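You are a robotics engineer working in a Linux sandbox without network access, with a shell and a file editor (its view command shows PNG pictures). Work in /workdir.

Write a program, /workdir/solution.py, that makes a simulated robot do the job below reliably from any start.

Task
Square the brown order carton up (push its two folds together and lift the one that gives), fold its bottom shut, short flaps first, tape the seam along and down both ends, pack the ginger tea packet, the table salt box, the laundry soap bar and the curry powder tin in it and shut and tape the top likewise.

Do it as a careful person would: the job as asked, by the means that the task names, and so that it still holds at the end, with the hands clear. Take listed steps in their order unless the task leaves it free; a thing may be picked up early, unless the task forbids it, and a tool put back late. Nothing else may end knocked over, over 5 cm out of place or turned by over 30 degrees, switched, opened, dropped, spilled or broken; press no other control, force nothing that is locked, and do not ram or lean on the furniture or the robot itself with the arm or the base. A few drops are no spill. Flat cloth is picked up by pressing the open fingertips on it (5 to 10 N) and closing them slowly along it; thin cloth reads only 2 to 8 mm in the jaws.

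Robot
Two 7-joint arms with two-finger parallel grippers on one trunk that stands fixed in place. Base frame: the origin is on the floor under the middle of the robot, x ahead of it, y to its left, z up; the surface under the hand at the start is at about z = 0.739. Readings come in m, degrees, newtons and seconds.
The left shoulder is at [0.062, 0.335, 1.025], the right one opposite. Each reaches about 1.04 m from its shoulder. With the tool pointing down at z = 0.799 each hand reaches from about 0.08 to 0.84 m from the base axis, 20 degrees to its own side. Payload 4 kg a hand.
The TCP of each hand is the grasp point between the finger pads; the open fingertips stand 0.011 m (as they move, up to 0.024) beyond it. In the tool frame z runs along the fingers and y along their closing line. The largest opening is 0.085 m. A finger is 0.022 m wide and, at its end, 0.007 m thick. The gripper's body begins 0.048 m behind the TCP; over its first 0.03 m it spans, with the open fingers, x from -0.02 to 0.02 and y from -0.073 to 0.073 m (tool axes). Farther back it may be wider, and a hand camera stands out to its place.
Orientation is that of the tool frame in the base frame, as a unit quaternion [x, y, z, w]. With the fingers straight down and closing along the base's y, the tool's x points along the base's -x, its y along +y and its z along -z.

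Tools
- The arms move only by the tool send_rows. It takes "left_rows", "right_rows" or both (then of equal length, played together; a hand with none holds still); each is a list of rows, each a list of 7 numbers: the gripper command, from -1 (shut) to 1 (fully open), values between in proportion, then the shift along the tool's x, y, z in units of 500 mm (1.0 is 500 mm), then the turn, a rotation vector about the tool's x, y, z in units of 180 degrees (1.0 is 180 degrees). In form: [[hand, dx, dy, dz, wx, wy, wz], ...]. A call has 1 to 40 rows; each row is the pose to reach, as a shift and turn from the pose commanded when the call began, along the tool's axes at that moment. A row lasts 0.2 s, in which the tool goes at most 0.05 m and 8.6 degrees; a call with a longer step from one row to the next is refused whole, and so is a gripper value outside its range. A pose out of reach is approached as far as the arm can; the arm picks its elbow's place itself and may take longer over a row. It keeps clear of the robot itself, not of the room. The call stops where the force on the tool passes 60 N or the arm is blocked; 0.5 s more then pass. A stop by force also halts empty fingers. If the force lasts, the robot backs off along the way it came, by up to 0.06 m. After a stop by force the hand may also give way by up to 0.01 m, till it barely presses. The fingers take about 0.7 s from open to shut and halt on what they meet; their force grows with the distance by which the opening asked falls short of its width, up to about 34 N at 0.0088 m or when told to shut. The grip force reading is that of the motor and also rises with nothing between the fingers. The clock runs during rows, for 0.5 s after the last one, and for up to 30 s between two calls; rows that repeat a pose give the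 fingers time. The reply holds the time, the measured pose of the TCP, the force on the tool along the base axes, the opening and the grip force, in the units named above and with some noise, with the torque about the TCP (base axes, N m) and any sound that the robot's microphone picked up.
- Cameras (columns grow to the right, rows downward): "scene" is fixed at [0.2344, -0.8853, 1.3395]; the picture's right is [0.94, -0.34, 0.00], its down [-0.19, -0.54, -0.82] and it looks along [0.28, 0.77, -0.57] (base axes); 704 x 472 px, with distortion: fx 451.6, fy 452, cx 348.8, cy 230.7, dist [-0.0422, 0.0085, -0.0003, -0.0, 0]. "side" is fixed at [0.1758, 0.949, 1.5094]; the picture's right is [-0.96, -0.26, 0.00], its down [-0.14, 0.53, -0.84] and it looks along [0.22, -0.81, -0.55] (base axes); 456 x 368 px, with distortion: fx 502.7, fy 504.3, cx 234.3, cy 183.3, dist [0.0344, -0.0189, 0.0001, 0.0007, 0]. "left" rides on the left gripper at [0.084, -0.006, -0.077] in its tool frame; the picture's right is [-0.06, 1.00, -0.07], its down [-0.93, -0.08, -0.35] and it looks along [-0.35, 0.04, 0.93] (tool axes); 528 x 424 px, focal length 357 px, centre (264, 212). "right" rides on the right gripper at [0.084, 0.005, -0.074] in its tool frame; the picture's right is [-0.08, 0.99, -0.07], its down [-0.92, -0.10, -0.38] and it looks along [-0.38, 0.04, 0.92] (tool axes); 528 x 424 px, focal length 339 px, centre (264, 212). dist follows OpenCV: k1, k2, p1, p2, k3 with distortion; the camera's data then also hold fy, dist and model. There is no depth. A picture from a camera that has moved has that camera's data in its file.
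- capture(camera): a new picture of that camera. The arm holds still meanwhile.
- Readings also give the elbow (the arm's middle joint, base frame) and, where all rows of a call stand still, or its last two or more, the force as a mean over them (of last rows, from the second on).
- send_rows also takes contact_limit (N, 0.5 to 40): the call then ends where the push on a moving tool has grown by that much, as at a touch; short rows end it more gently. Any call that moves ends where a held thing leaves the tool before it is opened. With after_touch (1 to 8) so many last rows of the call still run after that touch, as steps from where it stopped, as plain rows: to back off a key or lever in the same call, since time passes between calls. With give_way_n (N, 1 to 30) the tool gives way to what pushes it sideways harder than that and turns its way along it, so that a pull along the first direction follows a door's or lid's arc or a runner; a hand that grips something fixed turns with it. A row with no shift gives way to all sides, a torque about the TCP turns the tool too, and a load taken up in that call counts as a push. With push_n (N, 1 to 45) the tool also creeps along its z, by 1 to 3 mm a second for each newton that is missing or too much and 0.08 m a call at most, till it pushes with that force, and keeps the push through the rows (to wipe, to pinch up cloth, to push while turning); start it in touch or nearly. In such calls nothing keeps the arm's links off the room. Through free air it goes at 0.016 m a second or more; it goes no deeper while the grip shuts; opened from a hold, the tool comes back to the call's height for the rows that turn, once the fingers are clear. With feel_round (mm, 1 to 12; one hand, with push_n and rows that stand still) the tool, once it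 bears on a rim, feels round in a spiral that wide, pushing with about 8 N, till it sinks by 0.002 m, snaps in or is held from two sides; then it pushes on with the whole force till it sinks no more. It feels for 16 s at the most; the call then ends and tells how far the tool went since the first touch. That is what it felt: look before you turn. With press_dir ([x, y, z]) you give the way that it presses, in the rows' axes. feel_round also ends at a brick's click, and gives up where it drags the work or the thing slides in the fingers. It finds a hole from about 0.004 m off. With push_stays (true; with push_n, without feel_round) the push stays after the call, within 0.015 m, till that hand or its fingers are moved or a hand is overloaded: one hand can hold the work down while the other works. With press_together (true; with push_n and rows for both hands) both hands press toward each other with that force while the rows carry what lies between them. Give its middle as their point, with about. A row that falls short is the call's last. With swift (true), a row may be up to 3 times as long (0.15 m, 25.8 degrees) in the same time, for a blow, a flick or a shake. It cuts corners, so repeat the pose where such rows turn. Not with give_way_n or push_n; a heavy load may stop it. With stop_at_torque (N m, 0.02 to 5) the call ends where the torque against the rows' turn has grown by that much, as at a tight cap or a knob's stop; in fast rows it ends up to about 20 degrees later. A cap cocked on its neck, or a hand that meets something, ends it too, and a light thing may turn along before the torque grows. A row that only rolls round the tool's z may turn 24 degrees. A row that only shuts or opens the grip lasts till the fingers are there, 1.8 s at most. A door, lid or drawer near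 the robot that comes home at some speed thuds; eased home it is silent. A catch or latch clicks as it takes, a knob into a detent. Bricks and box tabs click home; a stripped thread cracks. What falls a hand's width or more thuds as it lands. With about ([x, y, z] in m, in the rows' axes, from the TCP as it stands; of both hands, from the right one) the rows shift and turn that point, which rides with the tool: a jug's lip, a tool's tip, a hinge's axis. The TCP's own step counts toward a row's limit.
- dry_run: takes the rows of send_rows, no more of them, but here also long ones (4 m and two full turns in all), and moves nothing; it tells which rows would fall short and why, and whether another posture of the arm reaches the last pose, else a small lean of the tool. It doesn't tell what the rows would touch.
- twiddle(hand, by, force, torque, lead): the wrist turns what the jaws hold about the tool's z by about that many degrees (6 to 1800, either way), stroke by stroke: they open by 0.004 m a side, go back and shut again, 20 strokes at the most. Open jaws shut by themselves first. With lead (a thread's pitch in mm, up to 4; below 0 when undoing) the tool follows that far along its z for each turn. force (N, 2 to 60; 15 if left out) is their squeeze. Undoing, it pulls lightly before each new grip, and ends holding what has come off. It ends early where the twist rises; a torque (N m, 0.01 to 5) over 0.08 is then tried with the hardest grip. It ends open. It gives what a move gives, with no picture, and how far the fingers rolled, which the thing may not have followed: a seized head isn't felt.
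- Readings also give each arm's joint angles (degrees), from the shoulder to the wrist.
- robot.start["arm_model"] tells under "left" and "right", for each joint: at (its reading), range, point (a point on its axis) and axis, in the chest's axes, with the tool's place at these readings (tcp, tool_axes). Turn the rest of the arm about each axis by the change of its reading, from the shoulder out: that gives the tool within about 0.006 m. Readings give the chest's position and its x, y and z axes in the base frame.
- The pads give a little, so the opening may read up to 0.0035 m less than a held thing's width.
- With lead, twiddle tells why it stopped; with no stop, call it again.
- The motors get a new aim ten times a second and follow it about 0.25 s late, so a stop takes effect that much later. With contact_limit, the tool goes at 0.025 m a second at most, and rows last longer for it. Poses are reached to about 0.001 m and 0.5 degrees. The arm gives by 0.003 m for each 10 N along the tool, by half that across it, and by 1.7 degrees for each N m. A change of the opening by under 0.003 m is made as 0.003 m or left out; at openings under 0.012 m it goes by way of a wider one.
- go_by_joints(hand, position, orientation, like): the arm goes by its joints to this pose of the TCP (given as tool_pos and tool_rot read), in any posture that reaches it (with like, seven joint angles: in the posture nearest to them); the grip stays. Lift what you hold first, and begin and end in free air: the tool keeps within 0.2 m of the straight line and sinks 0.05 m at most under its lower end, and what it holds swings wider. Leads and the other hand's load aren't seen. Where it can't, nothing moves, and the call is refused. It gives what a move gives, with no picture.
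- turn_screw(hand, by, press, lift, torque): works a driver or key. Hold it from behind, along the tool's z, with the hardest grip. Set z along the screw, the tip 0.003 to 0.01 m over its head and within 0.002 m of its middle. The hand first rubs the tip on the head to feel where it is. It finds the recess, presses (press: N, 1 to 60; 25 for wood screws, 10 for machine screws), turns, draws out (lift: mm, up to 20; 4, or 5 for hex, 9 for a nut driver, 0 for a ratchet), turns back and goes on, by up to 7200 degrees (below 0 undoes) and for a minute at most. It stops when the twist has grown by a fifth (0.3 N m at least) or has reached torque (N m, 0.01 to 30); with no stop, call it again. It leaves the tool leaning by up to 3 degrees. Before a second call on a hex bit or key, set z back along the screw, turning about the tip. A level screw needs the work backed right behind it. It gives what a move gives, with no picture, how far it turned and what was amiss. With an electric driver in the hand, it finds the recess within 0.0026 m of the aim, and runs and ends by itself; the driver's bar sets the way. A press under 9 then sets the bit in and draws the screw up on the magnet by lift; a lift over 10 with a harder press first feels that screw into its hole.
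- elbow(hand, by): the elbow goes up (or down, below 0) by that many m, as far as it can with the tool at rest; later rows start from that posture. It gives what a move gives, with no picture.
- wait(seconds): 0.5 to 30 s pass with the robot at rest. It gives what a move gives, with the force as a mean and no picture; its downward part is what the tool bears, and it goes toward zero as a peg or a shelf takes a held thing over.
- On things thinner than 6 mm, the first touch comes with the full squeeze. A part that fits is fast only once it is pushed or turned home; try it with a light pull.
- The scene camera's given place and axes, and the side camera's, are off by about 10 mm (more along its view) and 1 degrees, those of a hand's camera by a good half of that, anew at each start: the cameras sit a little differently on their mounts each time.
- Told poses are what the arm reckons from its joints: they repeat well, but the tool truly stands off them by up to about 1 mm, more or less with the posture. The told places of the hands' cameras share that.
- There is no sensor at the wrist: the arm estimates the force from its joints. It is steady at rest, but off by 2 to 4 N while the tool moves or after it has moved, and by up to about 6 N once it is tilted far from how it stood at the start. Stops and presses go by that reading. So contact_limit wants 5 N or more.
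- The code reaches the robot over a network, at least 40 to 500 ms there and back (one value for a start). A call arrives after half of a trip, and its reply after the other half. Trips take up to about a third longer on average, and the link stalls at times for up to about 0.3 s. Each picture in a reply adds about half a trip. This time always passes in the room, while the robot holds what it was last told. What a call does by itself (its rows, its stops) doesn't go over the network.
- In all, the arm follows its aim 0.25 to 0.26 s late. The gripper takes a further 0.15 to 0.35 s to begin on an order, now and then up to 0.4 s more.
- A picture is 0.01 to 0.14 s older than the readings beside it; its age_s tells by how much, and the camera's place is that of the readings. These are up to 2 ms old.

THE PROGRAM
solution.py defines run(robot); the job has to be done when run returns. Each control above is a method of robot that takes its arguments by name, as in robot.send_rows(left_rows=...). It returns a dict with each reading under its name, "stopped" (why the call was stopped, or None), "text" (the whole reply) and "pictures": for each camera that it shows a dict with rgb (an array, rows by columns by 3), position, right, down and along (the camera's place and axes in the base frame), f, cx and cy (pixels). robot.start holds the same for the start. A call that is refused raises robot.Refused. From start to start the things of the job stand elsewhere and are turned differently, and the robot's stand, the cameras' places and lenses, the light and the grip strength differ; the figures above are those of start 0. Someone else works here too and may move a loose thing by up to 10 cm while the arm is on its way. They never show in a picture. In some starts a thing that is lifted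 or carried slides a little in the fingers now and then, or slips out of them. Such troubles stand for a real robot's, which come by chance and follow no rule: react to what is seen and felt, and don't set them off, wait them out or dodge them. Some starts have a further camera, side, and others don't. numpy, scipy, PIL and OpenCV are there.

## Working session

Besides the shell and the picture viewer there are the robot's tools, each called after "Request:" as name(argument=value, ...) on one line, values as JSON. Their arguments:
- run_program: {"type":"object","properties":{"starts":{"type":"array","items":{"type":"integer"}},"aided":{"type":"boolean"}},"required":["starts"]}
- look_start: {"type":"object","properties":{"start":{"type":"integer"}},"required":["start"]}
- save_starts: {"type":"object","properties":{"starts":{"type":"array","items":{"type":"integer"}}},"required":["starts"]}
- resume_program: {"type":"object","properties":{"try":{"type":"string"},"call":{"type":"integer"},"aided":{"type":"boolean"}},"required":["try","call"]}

Start 0 reads:
t: 0.0
left_tool_pos: [0.4492, 0.0953, 1.0513]
left_tool_rot: [0.001, 1.0, 0.0, 0.0]
left_wrist_force: [0.0, 0.0, 0.0]
left_moment: [0.0, 0.0, 0.0]
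left_finger_gap: 0.0851
left_grip_force: 0.0
left_joint angles: [17.3, 21.7, -20.4, 80.0, 7.5, 79.7, 142.4]
left_elbow: [0.209, 0.29, 1.4171]
right_tool_pos: [0.4692, -0.2757, 1.0339]
right_tool_rot: [-0.001, 1.0, -0.001, 0.001]
right_wrist_force: [0.0, 0.0, 0.0]
right_moment: [0.0, 0.0, 0.0]
right_finger_gap: 0.0851
right_grip_force: 0.0
right_joint angles: [-39.4, 37.6, -82.4, 89.4, 37.4, 85.9, 135.9]
right_elbow: [0.247, -0.498, 1.3621]
chest position: [-0.0001, -0.0, 1.0248]
chest axes: [[1.0, -0.0004, 0.0], [0.0004, 1.0, 0.0], [0.0, 0.0, 1.0]]
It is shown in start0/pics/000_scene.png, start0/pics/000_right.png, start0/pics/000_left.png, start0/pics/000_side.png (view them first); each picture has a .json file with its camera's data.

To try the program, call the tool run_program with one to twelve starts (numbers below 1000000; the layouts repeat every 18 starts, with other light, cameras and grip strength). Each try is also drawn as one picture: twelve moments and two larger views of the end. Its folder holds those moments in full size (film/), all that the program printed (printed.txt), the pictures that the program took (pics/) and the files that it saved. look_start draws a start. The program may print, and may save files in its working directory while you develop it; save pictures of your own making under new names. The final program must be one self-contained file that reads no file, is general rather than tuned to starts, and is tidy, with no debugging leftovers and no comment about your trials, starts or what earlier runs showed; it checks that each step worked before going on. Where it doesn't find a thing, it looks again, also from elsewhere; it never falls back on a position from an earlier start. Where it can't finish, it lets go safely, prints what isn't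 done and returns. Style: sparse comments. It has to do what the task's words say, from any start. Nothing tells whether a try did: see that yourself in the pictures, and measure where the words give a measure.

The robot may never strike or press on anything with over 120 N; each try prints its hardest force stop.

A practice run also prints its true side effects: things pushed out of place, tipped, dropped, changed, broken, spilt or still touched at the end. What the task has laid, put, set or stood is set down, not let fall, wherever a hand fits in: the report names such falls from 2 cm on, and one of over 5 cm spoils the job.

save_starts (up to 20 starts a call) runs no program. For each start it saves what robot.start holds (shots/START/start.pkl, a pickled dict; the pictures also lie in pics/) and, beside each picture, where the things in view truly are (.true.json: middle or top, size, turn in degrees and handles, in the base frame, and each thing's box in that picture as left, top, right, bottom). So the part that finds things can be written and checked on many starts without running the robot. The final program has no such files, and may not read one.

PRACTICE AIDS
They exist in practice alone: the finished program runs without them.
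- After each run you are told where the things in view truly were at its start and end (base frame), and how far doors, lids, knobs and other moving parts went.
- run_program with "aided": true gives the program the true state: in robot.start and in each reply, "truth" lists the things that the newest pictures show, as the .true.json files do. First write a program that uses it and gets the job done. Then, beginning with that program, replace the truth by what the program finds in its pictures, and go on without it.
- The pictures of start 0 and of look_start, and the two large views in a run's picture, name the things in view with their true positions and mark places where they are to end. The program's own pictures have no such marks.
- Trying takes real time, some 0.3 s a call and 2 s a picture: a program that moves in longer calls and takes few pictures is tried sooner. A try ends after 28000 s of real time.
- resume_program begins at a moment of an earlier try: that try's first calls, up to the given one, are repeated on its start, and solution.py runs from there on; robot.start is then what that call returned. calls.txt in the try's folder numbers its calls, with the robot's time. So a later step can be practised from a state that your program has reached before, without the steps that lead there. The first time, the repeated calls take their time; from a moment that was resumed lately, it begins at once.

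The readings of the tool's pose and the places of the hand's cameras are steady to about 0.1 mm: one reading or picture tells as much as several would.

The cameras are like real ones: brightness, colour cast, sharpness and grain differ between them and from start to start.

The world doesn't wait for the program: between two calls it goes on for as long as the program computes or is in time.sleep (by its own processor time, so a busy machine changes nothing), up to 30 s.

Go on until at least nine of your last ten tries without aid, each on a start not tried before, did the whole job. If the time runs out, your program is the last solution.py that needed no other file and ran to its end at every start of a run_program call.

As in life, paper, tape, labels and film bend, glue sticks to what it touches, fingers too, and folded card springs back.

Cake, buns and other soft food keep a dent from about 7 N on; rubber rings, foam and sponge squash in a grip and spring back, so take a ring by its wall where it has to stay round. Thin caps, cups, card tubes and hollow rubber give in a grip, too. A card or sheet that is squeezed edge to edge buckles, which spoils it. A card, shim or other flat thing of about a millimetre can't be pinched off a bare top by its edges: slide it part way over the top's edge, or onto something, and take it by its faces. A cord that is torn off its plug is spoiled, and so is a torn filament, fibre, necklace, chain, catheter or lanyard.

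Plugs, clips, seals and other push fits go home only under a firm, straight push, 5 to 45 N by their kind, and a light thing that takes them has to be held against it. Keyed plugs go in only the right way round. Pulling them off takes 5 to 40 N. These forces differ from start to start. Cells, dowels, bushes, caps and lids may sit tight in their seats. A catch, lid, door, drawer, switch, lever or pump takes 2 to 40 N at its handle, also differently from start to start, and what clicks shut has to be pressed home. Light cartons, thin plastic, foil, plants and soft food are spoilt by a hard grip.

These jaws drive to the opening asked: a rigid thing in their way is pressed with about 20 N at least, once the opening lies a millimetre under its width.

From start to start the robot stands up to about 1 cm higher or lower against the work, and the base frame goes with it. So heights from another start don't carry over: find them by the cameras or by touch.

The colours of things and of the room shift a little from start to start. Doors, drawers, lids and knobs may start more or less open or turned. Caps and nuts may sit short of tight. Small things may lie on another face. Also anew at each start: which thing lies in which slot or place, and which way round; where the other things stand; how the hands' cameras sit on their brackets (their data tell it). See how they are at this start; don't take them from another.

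```bash
cd /workdir && ls -laR . | head -50 && cat start0/pics/*.json && nproc && free -g && python3 -V
```

```text
.:
total 16
drwxr-xr-x  4 agent agent 4096 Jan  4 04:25 .
drwxr-xr-x 22 root  root  4096 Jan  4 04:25 ..
drwxr-xr-x  2 agent agent 4096 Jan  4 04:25 pics
drwxr-xr-x  3 agent agent 4096 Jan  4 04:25 start0

./pics:
total 8
drwxr-xr-x 2 agent agent 4096 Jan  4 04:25 .
drwxr-xr-x 4 agent agent 4096 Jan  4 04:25 ..

./start0:
total 12
drwxr-xr-x 3 agent agent 4096 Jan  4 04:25 .
drwxr-xr-x 4 agent agent 4096 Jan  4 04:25 ..
drwxr-xr-x 2 agent agent 4096 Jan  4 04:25 pics

./start0/pics:
total 1304
drwxr-xr-x 2 agent agent   4096 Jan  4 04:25 .
drwxr-xr-x 3 agent agent   4096 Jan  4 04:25 ..
-rw-r--r-- 1 agent agent    193 Jan  1  1970 000_left.json
-rw-r--r-- 1 agent agent 333388 Jan  1  1970 000_left.png
-rw-r--r-- 1 agent agent    198 Jan  1  1970 000_right.json
-rw-r--r-- 1 agent agent 271825 Jan  1  1970 000_right.png
-rw-r--r-- 1 agent agent    275 Jan  1  1970 000_scene.json
-rw-r--r-- 1 agent agent 459785 Jan  1  1970 000_scene.png
-rw-r--r-- 1 agent agent    275 Jan  1  1970 000_side.json
-rw-r--r-- 1 agent agent 234346 Jan  1  1970 000_side.png
{"position": [0.3645, 0.0901, 1.128], "right": [0.062, 0.9959, 0.067], "down": [0.9336, -0.0816, 0.349], "along": [0.3531, 0.041, -0.9347], "f": 357.3, "cx": 264.0, "cy": 212.0, "age_s": 0.053}{"position": [0.3858, -0.272, 1.1084], "right": [0.0744, 0.9949, 0.0692], "down": [0.9212, -0.0952, 0.3774], "along": [0.3821, 0.0357, -0.9235], "f": 339.1, "cx": 264.0, "cy": 212.0, "age_s": 0.056}{"position": [0.2344, -0.8853, 1.3395], "right": [0.9408, -0.339, 0.0], "down": [-0.1934, -0.5367, -0.8213], "along": [0.2784, 0.7727, -0.5704], "f": 451.6, "cx": 348.8, "cy": 230.7, "fy": 452.0, "dist": [-0.0422, 0.0085, -0.0003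, -0.0, 0], "model": "radial", "age_s": 0.046}{"position": [0.1758, 0.949, 1.5094], "right": [-0.9646, -0.2637, 0.0], "down": [-0.1438, 0.5261, -0.8382], "along": [0.221, -0.8085, -0.5454], "f": 502.7, "cx": 234.3, "cy": 183.3, "fy": 504.3, "dist": [0.0344, -0.0189, 0.0001, 0.0007, 0], "model": "radial", "age_s": 0.031}2
               total        used        free      shared  buff/cache   available
Mem:               3           0           3           0           0           3
Swap:              0           0           0
Python 3.13.15
```

View /workdir/start0/pics/000_scene.png

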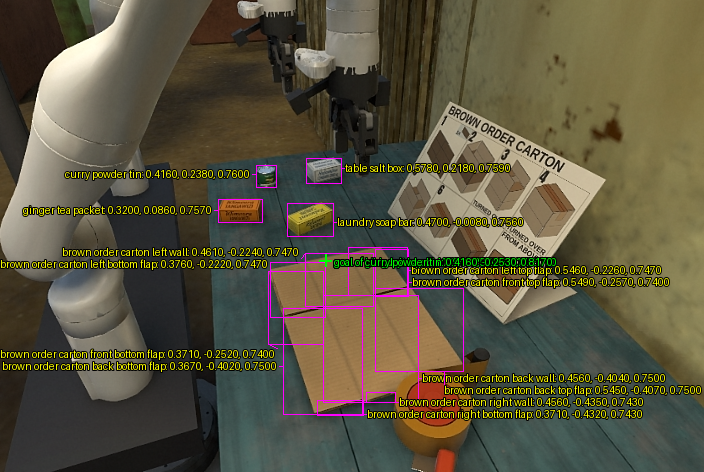

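View /workdir/start0/pics/000_side.png

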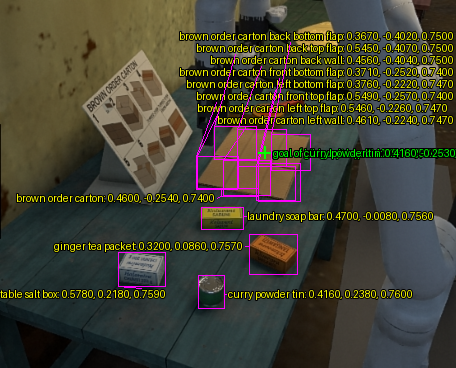

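View /workdir/start0/pics/000_left.png

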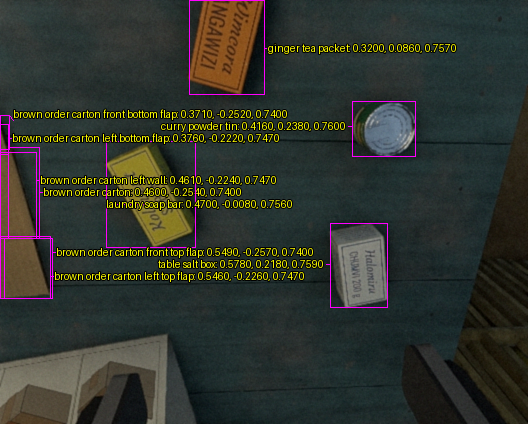

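View /workdir/start0/pics/000_right.png

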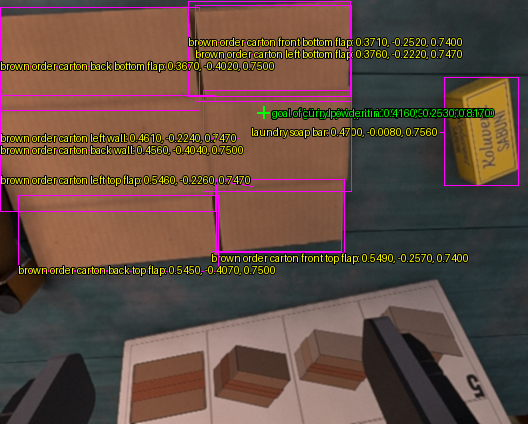

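Request:
save_starts(starts=[0,1,2,3,4,5,6,7,8,9,10,11,12,13,14,15,16,17])

```text
shots/0: start.pkl, pics/000_scene.true.json, pics/000_right.true.json, pics/000_left.true.json, pics/000_side.true.json
shots/1: start.pkl, pics/000_scene.true.json, pics/000_right.true.json, pics/000_left.true.json, pics/000_side.true.json
shots/2: start.pkl, pics/000_scene.true.json, pics/000_right.true.json, pics/000_left.true.json, pics/000_side.true.json
shots/3: start.pkl, pics/000_scene.true.json, pics/000_right.true.json, pics/000_left.true.json, pics/000_side.true.json
shots/4: start.pkl, pics/000_scene.true.json, pics/000_right.true.json, pics/000_left.true.json, pics/000_side.true.json
shots/5: start.pkl, pics/000_scene.true.json, pics/000_right.true.json, pics/000_left.true.json, pics/000_side.true.json
shots/6: start.pkl, pics/000_scene.true.json, pics/000_right.true.json, pics/000_left.true.json, pics/000_side.true.json
shots/7: start.pkl, pics/000_scene.true.json, pics/000_right.true.json, pics/000_left.true.json, pics/000_side.true.json
shots/8: start.pkl, pics/000_scene.true.json, pics/000_right.true.json, pics/000_left.true.json, pics/000_side.true.json
shots/9: start.pkl, pics/000_scene.true.json, pics/000_right.true.json, pics/000_left.true.json, pics/000_side.true.json
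shots/10: start.pkl, pics/000_scene.true.json, pics/000_right.true.json, pics/000_left.true.json, pics/000_side.true.json
shots/11: start.pkl, pics/000_scene.true.json, pics/000_right.true.json, pics/000_left.true.json, pics/000_side.true.json
shots/12: start.pkl, pics/000_scene.true.json, pics/000_right.true.json, pics/000_left.true.json, pics/000_side.true.json
shots/13: start.pkl, pics/000_scene.true.json, pics/000_right.true.json, pics/000_left.true.json, pics/000_side.true.json
shots/14: start.pkl, pics/000_scene.true.json, pics/000_right.true.json, pics/000_left.true.json, pics/000_side.true.json
shots/15: start.pkl, pics/000_scene.true.json, pics/000_right.true.json, pics/000_left.true.json, pics/000_side.true.json
shots/16: start.pkl, pics/000_scene.true.json, pics/000_right.true.json, pics/000_left.true.json, pics/000_side.true.json
shots/17: start.pkl, pics/000_scene.true.json, pics/000_right.true.json, pics/000_left.true.json, pics/000_side.true.json
```

```bash
cd /workdir && ls shots/0 shots/0/pics && cat shots/0/pics/000_scene.true.json && python3 -c "
import pickle
d=pickle.load(open('shots/0/start.pkl','rb'))
for k,v in d.items():
    if k=='pictures':
        for c,p in v.items(): print(c,{a:(b if a!='rgb' else b.shape) for a,b in p.items()})
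    else: print(k,':',v)
"
```

```text
shots/0:
pics
start.pkl

shots/0/pics:
000_left.json
000_left.png
000_left.true.json
000_right.json
000_right.png
000_right.true.json
000_scene.json
000_scene.png
000_scene.true.json
000_side.json
000_side.png
000_side.true.json
{"time_s": 0.0, "things": [{"name": "brown order carton", "centre": [0.46, -0.254, 0.74], "size": [0.21, 0.101, 0.004], "yaw": -91.0, "tilt": 0, "foot_top_z": [0.739, 0.742]}, {"name": "ginger tea packet", "centre": [0.32, 0.086, 0.757], "size": [0.095, 0.05, 0.036], "yaw": -19.0, "tilt": 0, "foot_top_z": [0.739, 0.775], "box": [218, 199, 262, 222]}, {"name": "brown order carton inside", "top": [0.416, -0.253, 0.817], "size": [0.198, 0.138], "yaw": -91.0}, {"name": "table salt box", "centre": [0.578, 0.218, 0.759], "size": [0.085, 0.052, 0.04], "yaw": 7.0, "tilt": 0, "foot_top_z": [0.739, 0.779], "box": [306, 158, 341, 183]}, {"name": "laundry soap bar", "centre": [0.47, -0.008, 0.756], "size": [0.1, 0.046, 0.034], "yaw": -162.0, "tilt": 0, "foot_top_z": [0.739, 0.773], "box": [287, 203, 333, 236]}, {"name": "curry powder tin", "centre": [0.416, 0.238, 0.76], "size": [0.05, 0.05, 0.042], "yaw": 12.0, "tilt": 0, "foot_top_z": [0.739, 0.781], "box": [256, 165, 276, 187]}, {"name": "brown order carton left wall", "centre": [0.461, -0.224, 0.747], "moves": "turns", "axis": [-1.0, 0.03, 0.0], "pivot": [0.459, -0.299, 0.748], "now": 2.0, "shut_open": [90.0, 0.0], "box": [305, 253, 373, 306]}, {"name": "brown order carton left top flap", "centre": [0.546, -0.226, 0.747], "handles": [[0.576, -0.227, 0.747]], "moves": "turns", "axis": [0.03, 1.0, -0.03], "pivot": [0.508, -0.226, 0.747], "now": 0.0, "shut_open": [90.0, 0.0], "box": [348, 247, 407, 295]}, {"name": "brown order carton front top flap", "centre": [0.549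, -0.257, 0.74], "handles": [[0.579, -0.257, 0.74]], "moves": "turns", "axis": [-0.03, -1.0, 0.0], "pivot": [0.511, -0.256, 0.74], "now": 0.0, "shut_open": [90.0, 0.0], "box": [375, 249, 408, 296]}, {"name": "brown order carton left bottom flap", "centre": [0.376, -0.222, 0.747], "handles": [[0.346, -0.245, 0.748]], "moves": "turns", "axis": [-0.03, -1.0, 0.03], "pivot": [0.414, -0.223, 0.747], "now": 0.0, "shut_open": [90.0, 0.0], "box": [270, 262, 325, 317]}, {"name": "brown order carton front bottom flap", "centre": [0.371, -0.252, 0.74], "handles": [[0.342, -0.217, 0.74]], "moves": "turns", "axis": [0.03, 1.0, 0.0], "pivot": [0.409, -0.253, 0.74], "now": 0.0, "shut_open": [90.0, 0.0], "box": [268, 271, 323, 344]}, {"name": "brown order carton back wall", "centre": [0.456, -0.404, 0.75], "moves": "turns", "axis": [-1.0, 0.03, 0.0], "pivot": [0.454, -0.509, 0.748], "now": 178.0, "shut_open": [90.0, 0.0], "box": [323, 295, 418, 402]}, {"name": "brown order carton back top flap", "centre": [0.545, -0.407, 0.75], "handles": [[0.575, -0.407, 0.75]], "moves": "turns", "axis": [0.03, 1.0, 0.0], "pivot": [0.507, -0.406, 0.75], "now": 0.0, "shut_open": [90.0, 0.0], "box": [375, 288, 463, 371]}, {"name": "brown order carton back bottom flap", "centre": [0.367, -0.402, 0.75], "handles": [[0.337, -0.435, 0.75]], "moves": "turns", "axis": [-0.03, -1.0, 0.0], "pivot": [0.406, -0.403, 0.75], "now": 0.0, "shut_open": [90.0, 0.0], "box": [283, 308, 362, 414]}, {"name": "brown order carton right wall", "centre": [0.456, -0.435, 0.743], "moves": "turns", "axis": [-1.0, 0.03, 0.0], "pivot": [0.457, -0.359, 0.742], "now": 2.0, "shut_open": [90.0, 0.0], "box": [366, 392, 395, 402]}, {"name": "brown order carton right bottom flap", "centre": [0.371, -0.432, 0.743], "handles": [[0.341, -0.407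, 0.742]], "moves": "turns", "axis": [0.03, 1.0, -0.03], "pivot": [0.409, -0.433, 0.743], "now": -0.0, "shut_open": [90.0, 0.0], "box": [317, 400, 363, 415]}]}stopped : None
text : t: 0.0
left_tool_pos: [0.4492, 0.0953, 1.0513]
left_tool_rot: [0.001, 1.0, 0.0, 0.0]
left_wrist_force: [0.0, 0.0, 0.0]
left_moment: [0.0, 0.0, 0.0]
left_finger_gap: 0.0851
left_grip_force: 0.0
left_joint angles: [17.3, 21.7, -20.4, 80.0, 7.5, 79.7, 142.4]
left_elbow: [0.209, 0.29, 1.4171]
right_tool_pos: [0.4692, -0.2757, 1.0339]
right_tool_rot: [-0.001, 1.0, -0.001, 0.001]
right_wrist_force: [0.0, 0.0, 0.0]
right_moment: [0.0, 0.0, 0.0]
right_finger_gap: 0.0851
right_grip_force: 0.0
right_joint angles: [-39.4, 37.6, -82.4, 89.4, 37.4, 85.9, 135.9]
right_elbow: [0.247, -0.498, 1.3621]
chest position: [-0.0001, -0.0, 1.0248]
chest axes: [[1.0, -0.0004, 0.0], [0.0004, 1.0, 0.0], [0.0, 0.0, 1.0]]
t : 0.0
left_tool_pos : [0.4492, 0.0953, 1.0513]
left_tool_rot : [0.001, 1.0, 0.0, 0.0]
left_wrist_force : [0.0, 0.0, 0.0]
left_moment : [0.0, 0.0, 0.0]
left_finger_gap : 0.0851
left_grip_force : 0.0
left_joint angles : [17.3, 21.7, -20.4, 80.0, 7.5, 79.7, 142.4]
left_elbow : [0.209, 0.29, 1.4171]
right_tool_pos : [0.4692, -0.2757, 1.0339]
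right_tool_rot : [-0.001, 1.0, -0.001, 0.001]
right_wrist_force : [0.0, 0.0, 0.0]
right_moment : [0.0, 0.0, 0.0]
right_finger_gap : 0.0851
right_grip_force : 0.0
right_joint angles : [-39.4, 37.6, -82.4, 89.4, 37.4, 85.9, 135.9]
right_elbow : [0.247, -0.498, 1.3621]
chest position : [-0.0001, -0.0, 1.0248]
chest axes : [[1.0, -0.0004, 0.0], [0.0004, 1.0, 0.0], [0.0, 0.0, 1.0]]
scene {'position': array([ 0.2344, -0.8853,  1.3395]), 'right': array([ 0.9408, -0.339 ,  0.    ]), 'down': array([-0.1934, -0.5367, -0.8213]), 'along': array([ 0.2784,  0.7727, -0.5704]), 'f': 451.6, 'cx': 348.8, 'cy': 230.7, 'fy': 452.0, 'dist': array([-0.0422,  0.0085, -0.0003, -0.    ,  0.    ]), 'model': 'radial', 'age_s': 0.046, 'rgb': (472, 704, 3)}
right {'position': array([ 0.3858, -0.272 ,  1.1084]), 'right': array([0.0744, 0.9949, 0.0692]), 'down': array([ 0.9212, -0.0952,  0.3774]), 'along': array([ 0.3821,  0.0357, -0.9235]), 'f': 339.1, 'cx': 264.0, 'cy': 212.0, 'age_s': 0.056, 'rgb': (424, 528, 3)}
left {'position': array([0.3645, 0.0901, 1.128 ]), 'right': array([0.062 , 0.9959, 0.067 ]), 'down': array([ 0.9336, -0.0816,  0.349 ]), 'along': array([ 0.3531,  0.041 , -0.9347]), 'f': 357.3, 'cx': 264.0, 'cy': 212.0, 'age_s': 0.053, 'rgb': (424, 528, 3)}
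side {'position': array([0.1758, 0.949 , 1.5094]), 'right': array([-0.9646, -0.2637,  0.    ]), 'down': array([-0.1438,  0.5261, -0.8382]), 'along': array([ 0.221 , -0.8085, -0.5454]), 'f': 502.7, 'cx': 234.3, 'cy': 183.3, 'fy': 504.3, 'dist': array([ 0.0344, -0.0189,  0.0001,  0.0007,  0.    ]), 'model': 'radial', 'age_s': 0.031, 'rgb': (368, 456, 3)}
arm_model : {'left': {'at': [17.25, 21.72, -20.4, 79.95, 7.52, 79.67, 142.45], 'range': [[-175.0, 175.0], [-126.0, 126.0], [-175.0, 175.0], [2.0, 145.0], [-175.0, 175.0], [-117.0, 117.0], [-175.0, 175.0]], 'point': [[0.06, 0.33, -0.1284], [0.0616, 0.3351, 0.0], [0.1378, 0.3181, 0.1954], [0.2084, 0.2899, 0.3917], [0.367, 0.1595, 0.3551], [0.4494, 0.0957, 0.3361], [0.4492, 0.0955, 0.1687]], 'axis': [[0.0, 0.0, -1.0], [0.2966, 0.955, 0.0], [0.3534, -0.1098, 0.929], [0.5873, 0.799, -0.129], [0.7786, -0.6013, -0.1795], [0.6111, 0.7915, -0.0003], [-0.0004, -0.0001, -1.0]], 'slides': [False, False, False, False, False, False, False], 'tcp': [0.4491, 0.0955, 0.0266], 'tool_axes': [[-1.0, 0.0021, 0.0004], [0.0021, 1.0, -0.0001], [-0.0004, -0.0001, -1.0]]}, 'right': {'at': [-39.35, 37.59, -82.44, 89.36, 37.43, 85.89, 135.85], 'range': [[-175.0, 175.0], [-126.0, 126.0], [-175.0, 175.0], [2.0, 145.0], [-175.0, 175.0], [-117.0, 117.0], [-175.0, 175.0]], 'point': [[0.06, -0.33, -0.1284], [0.0566, -0.3342, 0.0], [0.1518, -0.4205, 0.1667], [0.2477, -0.498, 0.3373], [0.3932, -0.3491, 0.3263], [0.4688, -0.2752, 0.3187], [0.4689, -0.2753, 0.1513]], 'axis': [[0.0, 0.0, 1.0], [0.6341, 0.7732, 0.0], [-0.4716, 0.3868, -0.7924], [-0.524, 0.5998, 0.6047], [-0.7144, -0.6961, 0.0713], [-0.698, 0.7161, -0.0021], [-0.0016, 0.0013, 1.0]], 'slides': [False, False, False, False, False, False, False], 'tcp': [0.4692, -0.2755, 0.0092], 'tool_axes': [[-1.0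, -0.002, -0.0016], [-0.002, 1.0, -0.0013], [0.0016, -0.0013, -1.0]]}}
```

```bash
cd /workdir && mkdir -p v && python3 -c "
from PIL import Image
for cam in ['scene','right','left','side']:
    ims=[]
    import os
    for s in range(18):
        p=f'shots/{s}/pics/000_{cam}.png'
        if os.path.exists(p): ims.append(Image.open(p).convert('RGB'))
        else: print('missing',s,cam)
    print(cam,[i.size for i in ims])
    for k in range(0,18,9):
        W,H=640,440
        m=Image.new('RGB',(W*3,H*3))
        for i,im in enumerate(ims[k:k+9]):
            im=im.copy(); im.thumbnail((W,H)); m.paste(im,((i%3)*W,(i//3)*H))
        m.save(f'v/m_{cam}_{k}.png')
"
python3 -c "
import json,glob
for s in range(18):
    T={}
    for f in glob.glob(f'shots/{s}/pics/*.true.json'):
        for t in json.load(open(f))['things']: T[t['name']]=t
    print('---',s)
    for n,t in T.items():
        if 'flap' in n: continue
        print('  ',n,{k:v for k,v in t.items() if k in('centre','top','size','yaw','now','tilt','foot_top_z')})
" | head -150
```

```text
scene [(704, 472), (704, 472), (704, 472), (704, 472), (704, 472), (704, 472), (704, 472), (704, 472), (704, 472), (704, 472), (704, 472), (704, 472), (704, 472), (704, 472), (704, 472), (704, 472), (704, 472), (704, 472)]
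right [(528, 424), (528, 424), (528, 424), (528, 424), (528, 424), (528, 424), (528, 424), (528, 424), (528, 424), (528, 424), (528, 424), (528, 424), (528, 424), (528, 424), (528, 424), (528, 424), (528, 424), (528, 424)]
left [(528, 424), (528, 424), (528, 424), (528, 424), (528, 424), (528, 424), (528, 424), (528, 424), (528, 424), (528, 424), (528, 424), (528, 424), (528, 424), (528, 424), (528, 424), (528, 424), (528, 424), (528, 424)]
side [(456, 368), (456, 368), (456, 368), (456, 368), (456, 368), (456, 368), (456, 368), (456, 368), (456, 368), (456, 368), (456, 368), (456, 368), (456, 368), (456, 368), (456, 368), (456, 368), (456, 368), (456, 368)]
--- 0
   brown order carton {'centre': [0.46, -0.254, 0.74], 'size': [0.21, 0.101, 0.004], 'yaw': -91.0, 'tilt': 0, 'foot_top_z': [0.739, 0.742]}
   ginger tea packet {'centre': [0.32, 0.086, 0.757], 'size': [0.095, 0.05, 0.036], 'yaw': -19.0, 'tilt': 0, 'foot_top_z': [0.739, 0.775]}
   brown order carton inside {'top': [0.416, -0.253, 0.817], 'size': [0.198, 0.138], 'yaw': -91.0}
   table salt box {'centre': [0.578, 0.218, 0.759], 'size': [0.085, 0.052, 0.04], 'yaw': 7.0, 'tilt': 0, 'foot_top_z': [0.739, 0.779]}
   laundry soap bar {'centre': [0.47, -0.008, 0.756], 'size': [0.1, 0.046, 0.034], 'yaw': -162.0, 'tilt': 0, 'foot_top_z': [0.739, 0.773]}
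   curry powder tin {'centre': [0.416, 0.238, 0.76], 'size': [0.05, 0.05, 0.042], 'yaw': 12.0, 'tilt': 0, 'foot_top_z': [0.739, 0.781]}
   brown order carton left wall {'centre': [0.461, -0.224, 0.747], 'now': 2.0}
   brown order carton back wall {'centre': [0.456, -0.404, 0.75], 'now': 178.0}
   brown order carton right wall {'centre': [0.456, -0.435, 0.743], 'now': 2.0}
--- 1
   brown order carton {'centre': [0.392, -0.12, 0.741], 'size': [0.21, 0.101, 0.004], 'yaw': -107.0, 'tilt': 0, 'foot_top_z': [0.739, 0.743]}
   ginger tea packet {'centre': [0.412, 0.117, 0.757], 'size': [0.095, 0.05, 0.036], 'yaw': 32.0, 'tilt': 0, 'foot_top_z': [0.739, 0.775]}
   brown order carton inside {'top': [0.35, -0.107, 0.818], 'size': [0.198, 0.138], 'yaw': -107.0}
   table salt box {'centre': [0.573, 0.209, 0.759], 'size': [0.085, 0.052, 0.04], 'yaw': 16.0, 'tilt': 0, 'foot_top_z': [0.739, 0.779]}
   laundry soap bar {'centre': [0.558, 0.103, 0.756], 'size': [0.1, 0.046, 0.034], 'yaw': -152.0, 'tilt': 0, 'foot_top_z': [0.739, 0.773]}
   curry powder tin {'centre': [0.43, 0.287, 0.76], 'size': [0.05, 0.05, 0.042], 'yaw': 84.0, 'tilt': 0, 'foot_top_z': [0.739, 0.781]}
   carton leaflet {'centre': [0.731, -0.244, 0.872], 'size': [0.42, 0.193, 0.265], 'yaw': -85.0, 'tilt': 0, 'foot_top_z': [0.739, 1.004]}
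   brown order carton left wall {'centre': [0.401, -0.091, 0.747], 'now': 2.0}
   brown order carton back wall {'centre': [0.349, -0.263, 0.75], 'now': 178.0}
   brown order carton right wall {'centre': [0.34, -0.292, 0.743], 'now': 2.0}
--- 2
   brown order carton {'centre': [0.592, -0.087, 0.751], 'size': [0.21, 0.101, 0.004], 'yaw': -118.0, 'tilt': 0, 'foot_top_z': [0.749, 0.752]}
   ginger tea packet {'centre': [0.43, 0.049, 0.767], 'size': [0.095, 0.05, 0.036], 'yaw': -110.0, 'tilt': 0, 'foot_top_z': [0.749, 0.785]}
   brown order carton inside {'top': [0.553, -0.066, 0.827], 'size': [0.198, 0.138], 'yaw': -118.0}
   table salt box {'centre': [0.373, 0.182, 0.769], 'size': [0.085, 0.052, 0.04], 'yaw': 155.0, 'tilt': 0, 'foot_top_z': [0.749, 0.789]}
   laundry soap bar {'centre': [0.647, 0.214, 0.766], 'size': [0.1, 0.046, 0.034], 'yaw': -98.0, 'tilt': 0, 'foot_top_z': [0.749, 0.783]}
   curry powder tin {'centre': [0.601, 0.062, 0.77], 'size': [0.05, 0.05, 0.042], 'yaw': 140.0, 'tilt': 0, 'foot_top_z': [0.749, 0.791]}
   brown order carton back wall {'centre': [0.523, -0.219, 0.76], 'now': 178.0}
   brown order carton right wall {'centre': [0.509, -0.246, 0.753], 'now': 2.0}
   brown order carton left wall {'centre': [0.606, -0.06, 0.757], 'now': 2.0}
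--- 3
   brown order carton {'centre': [0.518, -0.25, 0.736], 'size': [0.21, 0.101, 0.004], 'yaw': -60.0, 'tilt': 0, 'foot_top_z': [0.734, 0.738]}
   ginger tea packet {'centre': [0.63, -0.049, 0.752], 'size': [0.095, 0.05, 0.036], 'yaw': -38.0, 'tilt': 0, 'foot_top_z': [0.734, 0.77]}
   brown order carton inside {'top': [0.48, -0.272, 0.813], 'size': [0.198, 0.138], 'yaw': -60.0}
   table salt box {'centre': [0.438, -0.014, 0.754], 'size': [0.085, 0.052, 0.04], 'yaw': 134.0, 'tilt': 0, 'foot_top_z': [0.734, 0.774]}
   laundry soap bar {'centre': [0.71, 0.183, 0.751], 'size': [0.1, 0.046, 0.034], 'yaw': -52.0, 'tilt': 0, 'foot_top_z': [0.734, 0.768]}
   curry powder tin {'centre': [0.564, 0.078, 0.755], 'size': [0.05, 0.05, 0.042], 'yaw': -47.0, 'tilt': 0, 'foot_top_z': [0.734, 0.776]}
   brown order carton left wall {'centre': [0.503, -0.224, 0.742], 'now': 2.0}
   brown order carton back wall {'centre': [0.594, -0.379, 0.745], 'now': 178.0}
   carton leaflet {'centre': [0.864, -0.131, 0.867], 'size': [0.42, 0.193, 0.265], 'yaw': -84.0, 'tilt': 0, 'foot_top_z': [0.734, 1.0]}
--- 4
   brown order carton {'centre': [0.524, -0.236, 0.738], 'size': [0.21, 0.101, 0.004], 'yaw': -125.0, 'tilt': 0, 'foot_top_z': [0.736, 0.739]}
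   ginger tea packet {'centre': [0.403, -0.032, 0.754], 'size': [0.095, 0.05, 0.036], 'yaw': 13.0, 'tilt': 0, 'foot_top_z': [0.736, 0.772]}
   brown order carton inside {'top': [0.488, -0.21, 0.814], 'size': [0.198, 0.138], 'yaw': -125.0}
   table salt box {'centre': [0.563, 0.045, 0.756], 'size': [0.085, 0.052, 0.04], 'yaw': 36.0, 'tilt': 0, 'foot_top_z': [0.736, 0.776]}
   laundry soap bar {'centre': [0.346, -0.173, 0.753], 'size': [0.1, 0.046, 0.034], 'yaw': -132.0, 'tilt': 0, 'foot_top_z': [0.736, 0.77]}
   curry powder tin {'centre': [0.617, -0.013, 0.757], 'size': [0.05, 0.05, 0.042], 'yaw': 144.0, 'tilt': 0, 'foot_top_z': [0.736, 0.778]}
   brown order carton back wall {'centre': [0.438, -0.358, 0.747], 'now': 178.0}
   brown order carton right wall {'centre': [0.421, -0.383, 0.74], 'now': 2.0}
   brown order carton left wall {'centre': [0.542, -0.211, 0.744], 'now': 2.0}
--- 5
   brown order carton {'centre': [0.375, -0.137, 0.732], 'size': [0.21, 0.101, 0.004], 'yaw': -92.0, 'tilt': 0, 'foot_top_z': [0.73, 0.734]}
   ginger tea packet {'centre': [0.41, 0.251, 0.748], 'size': [0.095, 0.05, 0.036], 'yaw': 75.0, 'tilt': 0, 'foot_top_z': [0.73, 0.766]}
   brown order carton inside {'top': [0.331, -0.136, 0.809], 'size': [0.198, 0.138], 'yaw': -92.0}
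   table salt box {'centre': [0.355, 0.041, 0.75], 'size': [0.085, 0.052, 0.04], 'yaw': 12.0, 'tilt': 0, 'foot_top_z': [0.73, 0.77]}
   laundry soap bar {'centre': [0.481, 0.03, 0.747], 'size': [0.1, 0.046, 0.034], 'yaw': 22.0, 'tilt': 0, 'foot_top_z': [0.73, 0.764]}
   curry powder tin {'centre': [0.458, 0.099, 0.751], 'size': [0.05, 0.05, 0.042], 'yaw': 11.0, 'tilt': 0, 'foot_top_z': [0.73, 0.772]}
   brown order carton back wall {'centre': [0.37, -0.287, 0.741], 'now': 178.0}
   brown order carton left wall {'centre': [0.376, -0.107, 0.739], 'now': 2.0}
   carton leaflet {'centre': [0.715, -0.126, 0.863], 'size': [0.42, 0.193, 0.265], 'yaw': -99.0, 'tilt': 0, 'foot_top_z': [0.73, 0.996]}
   red tape gun {'centre': [0.42, -0.593, 0.759], 'size': [0.307, 0.125, 0.058], 'yaw': 15.0, 'tilt': 0, 'foot_top_z': [0.73, 0.788]}
--- 6
   brown order carton {'centre': [0.42, -0.046, 0.745], 'size': [0.21, 0.101, 0.004], 'yaw': -95.0, 'tilt': 0, 'foot_top_z': [0.743, 0.747]}
   ginger tea packet {'centre': [0.264, 0.173, 0.761], 'size': [0.095, 0.05, 0.036], 'yaw': 92.0, 'tilt': 0, 'foot_top_z': [0.743, 0.779]}
   brown order carton inside {'top': [0.375, -0.042, 0.822], 'size': [0.198, 0.138], 'yaw': -95.0}
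   table salt box {'centre': [0.597, 0.105, 0.763], 'size': [0.085, 0.052, 0.04], 'yaw': -129.0, 'tilt': 0, 'foot_top_z': [0.743, 0.783]}
   laundry soap bar {'centre': [0.379, 0.14, 0.76], 'size': [0.1, 0.046, 0.034], 'yaw': -148.0, 'tilt': 0, 'foot_top_z': [0.743, 0.777]}
   curry powder tin {'centre': [0.613, 0.211, 0.764], 'size': [0.05, 0.05, 0.042], 'yaw': 2.0, 'tilt': 0, 'foot_top_z': [0.743, 0.785]}
   brown order carton back wall {'centre': [0.407, -0.196, 0.754], 'now': 178.0}
   brown order carton right wall {'centre': [0.404, -0.226, 0.747], 'now': 2.0}
   brown order carton left wall {'centre': [0.422, -0.016, 0.751], 'now': 2.0}
--- 7
   brown order carton {'centre': [0.704, -0.191, 0.746], 'size': [0.21, 0.101, 0.004], 'yaw': -84.0, 'tilt': 0, 'foot_top_z': [0.744, 0.748]}
   ginger tea packet {'centre': [0.674, 0.065, 0.762], 'size': [0.095, 0.05, 0.036], 'yaw': -55.0, 'tilt': 0, 'foot_top_z': [0.744, 0.78]}
   brown order carton inside {'top': [0.66, -0.195, 0.823], 'size': [0.198, 0.138], 'yaw': -84.0}
   table salt box {'centre': [0.537, -0.019, 0.764], 'size': [0.085, 0.052, 0.04], 'yaw': 150.0, 'tilt': 0, 'foot_top_z': [0.744, 0.784]}
   laundry soap bar {'centre': [0.547, 0.211, 0.761], 'size': [0.1, 0.046, 0.034], 'yaw': 70.0, 'tilt': 0, 'foot_top_z': [0.744, 0.778]}
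   curry powder tin {'centre': [0.438, -0.111, 0.765], 'size': [0.05, 0.05, 0.042], 'yaw': 37.0, 'tilt': 0, 'foot_top_z': [0.744, 0.786]}
   brown order carton back wall {'centre': [0.719, -0.34, 0.755], 'now': 178.0}
   brown order carton left wall {'centre': [0.702, -0.161, 0.753], 'now': 2.0}
   red tape gun {'centre': [0.74, -0.585, 0.773], 'size': [0.307, 0.125, 0.058], 'yaw': 25.0, 'tilt': 0, 'foot_top_z': [0.744, 0.802]}
--- 8
   brown order carton {'centre': [0.471, -0.194, 0.747], 'size': [0.21, 0.101, 0.004], 'yaw': -66.0, 'tilt': 0, 'foot_top_z': [0.745, 0.749]}
   ginger tea packet {'centre': [0.487, 0.012, 0.763], 'size': [0.095, 0.05, 0.036], 'yaw': 109.0, 'tilt': 0, 'foot_top_z': [0.745, 0.781]}
   brown order carton inside {'top': [0.43, -0.213, 0.824], 'size': [0.198, 0.138], 'yaw': -66.0}
   table salt box {'centre': [0.426, 0.14, 0.765], 'size': [0.085, 0.052, 0.04], 'yaw': -106.0, 'tilt': 0, 'foot_top_z': [0.745, 0.785]}
   laundry soap bar {'centre': [0.63, 0.007, 0.762], 'size': [0.1, 0.046, 0.034], 'yaw': 17.0, 'tilt': 0, 'foot_top_z': [0.745, 0.779]}
   curry powder tin {'centre': [0.548, 0.213, 0.766], 'size': [0.05, 0.05, 0.042], 'yaw': 111.0, 'tilt': 0, 'foot_top_z': [0.745, 0.787]}
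   brown order carton back wall {'centre': [0.532, -0.331, 0.756], 'now': 178.0}
   brown order carton left wall {'centre': [0.458, -0.167, 0.754], 'now': 2.0}
   brown order carton right wall {'centre': [0.545, -0.359, 0.75], 'now': 2.0}
--- 9
   brown order carton {'centre': [0.498, -0.246, 0.74], 'size': [0.21, 0.101, 0.004], 'yaw': -104.0, 'tilt': 0, 'foot_top_z': [0.738, 0.741]}
   ginger tea packet {'centre': [0.623, -0.049, 0.756], 'size': [0.095, 0.05, 0.036], 'yaw': -38.0, 'tilt': 0, 'foot_top_z': [0.738, 0.774]}
   brown order carton inside {'top': [0.455, -0.235, 0.816], 'size': [0.198, 0.138], 'yaw': -104.0}
   table salt box {'centre': [0.452, 0.037, 0.758], 'size': [0.085, 0.052, 0.04], 'yaw': -21.0, 'tilt': 0, 'foot_top_z': [0.738, 0.778]}
   laundry soap bar {'centre': [0.382, -0.066, 0.755], 'size': [0.1, 0.046, 0.034], 'yaw': 120.0, 'tilt': 0, 'foot_top_z': [0.738, 0.772]}
   curry powder tin {'centre': [0.626, 0.094, 0.759], 'size': [0.05, 0.05, 0.042], 'yaw': 11.0, 'tilt': 0, 'foot_top_z': [0.738, 0.78]}
   brown order carton back wall {'centre': [0.463, -0.392, 0.749], 'now': 178.0}
   brown order carton right wall {'centre': [0.455, -0.421, 0.742], 'now': 2.0}
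   brown order carton left wall {'centre': [0.506, -0.217, 0.746], 'now': 2.0}
--- 10
   brown order carton {'centre': [0.577, -0.194, 0.734], 'size': [0.21, 0.101, 0.004], 'yaw': -108.0, 'tilt': 0, 'foot_top_z': [0.732, 0.735]}
   ginger tea packet {'centre': [0.495, 0.044, 0.75], 'size': [0.095, 0.05, 0.036], 'yaw': -67.0, 'tilt': 0, 'foot_top_z': [0.732, 0.768]}
   brown order carton inside {'top': [0.534, -0.18, 0.81], 'size': [0.198, 0.138], 'yaw': -108.0}
   table salt box {'centre': [0.65, -0.022, 0.752], 'size': [0.085, 0.052, 0.04], 'yaw': 139.0, 'tilt': 0, 'foot_top_z': [0.732, 0.772]}
   laundry soap bar {'centre': [0.52, 0.163, 0.749], 'size': [0.1, 0.046, 0.034], 'yaw': 40.0, 'tilt': 0, 'foot_top_z': [0.732, 0.766]}
   curry powder tin {'centre': [0.666, 0.051, 0.753], 'size': [0.05, 0.05, 0.042], 'yaw': 44.0, 'tilt': 0, 'foot_top_z': [0.732, 0.774]}
   brown order carton back wall {'centre': [0.53, -0.337, 0.743], 'now': 178.0}
   brown order carton right wall {'centre': [0.521, -0.365, 0.736], 'now': 2.0}
   brown order carton left wall {'centre': [0.586, -0.165, 0.74], 'now': 2.0}
   carton leaflet {'centre': [0.861, -0.216, 0.864], 'size': [0.42, 0.193, 0.265], 'yaw': -95.0, 'tilt': 0, 'foot_top_z': [0.732, 0.997]}
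--- 11
   brown order carton {'centre': [0.49, -0.207, 0.75], 'size': [0.21, 0.101, 0.004], 'yaw': -96.0, 'tilt': 0, 'foot_top_z': [0.748, 0.752]}
   ginger tea packet {'centre': [0.584, 0.015, 0.766], 'size': [0.095, 0.05, 0.036], 'yaw': -77.0, 'tilt': 0, 'foot_top_z': [0.748, 0.784]}
   brown order carton inside {'top': [0.446, -0.202, 0.827], 'size': [0.198, 0.138], 'yaw': -96.0}
   table salt box {'centre': [0.495, 0.212, 0.768], 'size': [0.085, 0.052, 0.04], 'yaw': -65.0, 'tilt': 0, 'foot_top_z': [0.748, 0.788]}
   laundry soap bar {'centre': [0.476, 0.084, 0.765], 'size': [0.1, 0.046, 0.034], 'yaw': 134.0, 'tilt': 0, 'foot_top_z': [0.748, 0.782]}
   curry powder tin {'centre': [0.657, -0.037, 0.769], 'size': [0.05, 0.05, 0.042], 'yaw': 33.0, 'tilt': 0, 'foot_top_z': [0.748, 0.79]}
   brown order carton back wall {'centre': [0.474, -0.356, 0.759], 'now': 178.0}
   brown order carton left wall {'centre': [0.493, -0.177, 0.757], 'now': 2.0}
   carton leaflet {'centre': [0.813, -0.23, 0.881], 'size': [0.42, 0.193, 0.265], 'yaw': -95.0, 'tilt': 0, 'foot_top_z': [0.748, 1.014]}
   red tape gun {'centre': [0.446, -0.613, 0.777], 'size': [0.307, 0.125, 0.058], 'yaw': 9.0, 'tilt': 0, 'foot_top_z': [0.748, 0.806]}
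--- 12
   brown order carton {'centre': [0.43, -0.141, 0.733], 'size': [0.21, 0.101, 0.004], 'yaw': -69.0, 'tilt': 0, 'foot_top_z': [0.731, 0.735]}
   ginger tea packet {'centre': [0.566, 0.252, 0.749], 'size': [0.095, 0.05, 0.036], 'yaw': -18.0, 'tilt': 0, 'foot_top_z': [0.731, 0.767]}
   brown order carton inside {'top': [0.389, -0.157, 0.81], 'size': [0.198, 0.138], 'yaw': -69.0}
   table salt box {'centre': [0.403, 0.092, 0.751], 'size': [0.085, 0.052, 0.04], 'yaw': 91.0, 'tilt': 0, 'foot_top_z': [0.731, 0.771]}
   laundry soap bar {'centre': [0.556, 0.138, 0.748], 'size': [0.1, 0.046, 0.034], 'yaw': -176.0, 'tilt': 0, 'foot_top_z': [0.731, 0.765]}
   curry powder tin {'centre': [0.449, 0.232, 0.752], 'size': [0.05, 0.05, 0.042], 'yaw': -64.0, 'tilt': 0, 'foot_top_z': [0.731, 0.773]}
   brown order carton back wall {'centre': [0.484, -0.281, 0.742], 'now': 178.0}
   brown order carton right wall {'centre': [0.495, -0.309, 0.736], 'now': 2.0}
   brown order carton left wall {'centre': [0.419, -0.113, 0.74], 'now': 2.0}
--- 13
   brown order carton {'centre': [0.483, -0.032, 0.75], 'size': [0.21, 0.101, 0.004], 'yaw': -66.0, 'tilt': 0, 'foot_top_z': [0.748, 0.752]}
   ginger tea packet {'centre': [0.506, 0.148, 0.766], 'size': [0.095, 0.05, 0.036], 'yaw': -99.0, 'tilt': 0, 'foot_top_z': [0.748, 0.784]}
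   brown order carton inside {'top': [0.442, -0.05, 0.827], 'size': [0.198, 0.138], 'yaw': -66.0}
   table salt box {'centre': [0.392, 0.275, 0.768], 'size': [0.085, 0.052, 0.04], 'yaw': -169.0, 'tilt': 0, 'foot_top_z': [0.748, 0.788]}
   laundry soap bar {'centre': [0.379, 0.134, 0.765], 'size': [0.1, 0.046, 0.034], 'yaw': 85.0, 'tilt': 0, 'foot_top_z': [0.748, 0.782]}
   curry powder tin {'centre': [0.585, 0.317, 0.769], 'size': [0.05, 0.05, 0.042], 'yaw': 80.0, 'tilt': 0, 'foot_top_z': [0.748, 0.79]}
   brown order carton back wall {'centre': [0.543, -0.169, 0.759], 'now': 178.0}
   brown order carton right wall {'centre': [0.556, -0.196, 0.753], 'now': 2.0}
   brown order carton left wall {'centre': [0.471, -0.004, 0.757], 'now': 2.0}
--- 14
   brown order carton {'centre': [0.524, -0.171, 0.737], 'size': [0.21, 0.101, 0.004], 'yaw': -125.0, 'tilt': 0, 'foot_top_z': [0.735, 0.739]}
   ginger tea packet {'centre': [0.353, 0.267, 0.753], 'size': [0.095, 0.05, 0.036], 'yaw': -102.0, 'tilt': 0, 'foot_top_z': [0.735, 0.771]}
   brown order carton inside {'top': [0.488, -0.146, 0.814], 'size': [0.198, 0.138], 'yaw': -125.0}
   table salt box {'centre': [0.385, 0.049, 0.755], 'size': [0.085, 0.052, 0.04], 'yaw': -117.0, 'tilt': 0, 'foot_top_z': [0.735, 0.775]}
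   laundry soap bar {'centre': [0.555, 0.195, 0.752], 'size': [0.1, 0.046, 0.034], 'yaw': -160.0, 'tilt': 0, 'foot_top_z': [0.735, 0.769]}Exception ignored on flushing sys.stdout:
BrokenPipeError: [Errno 32] Broken pipe
```

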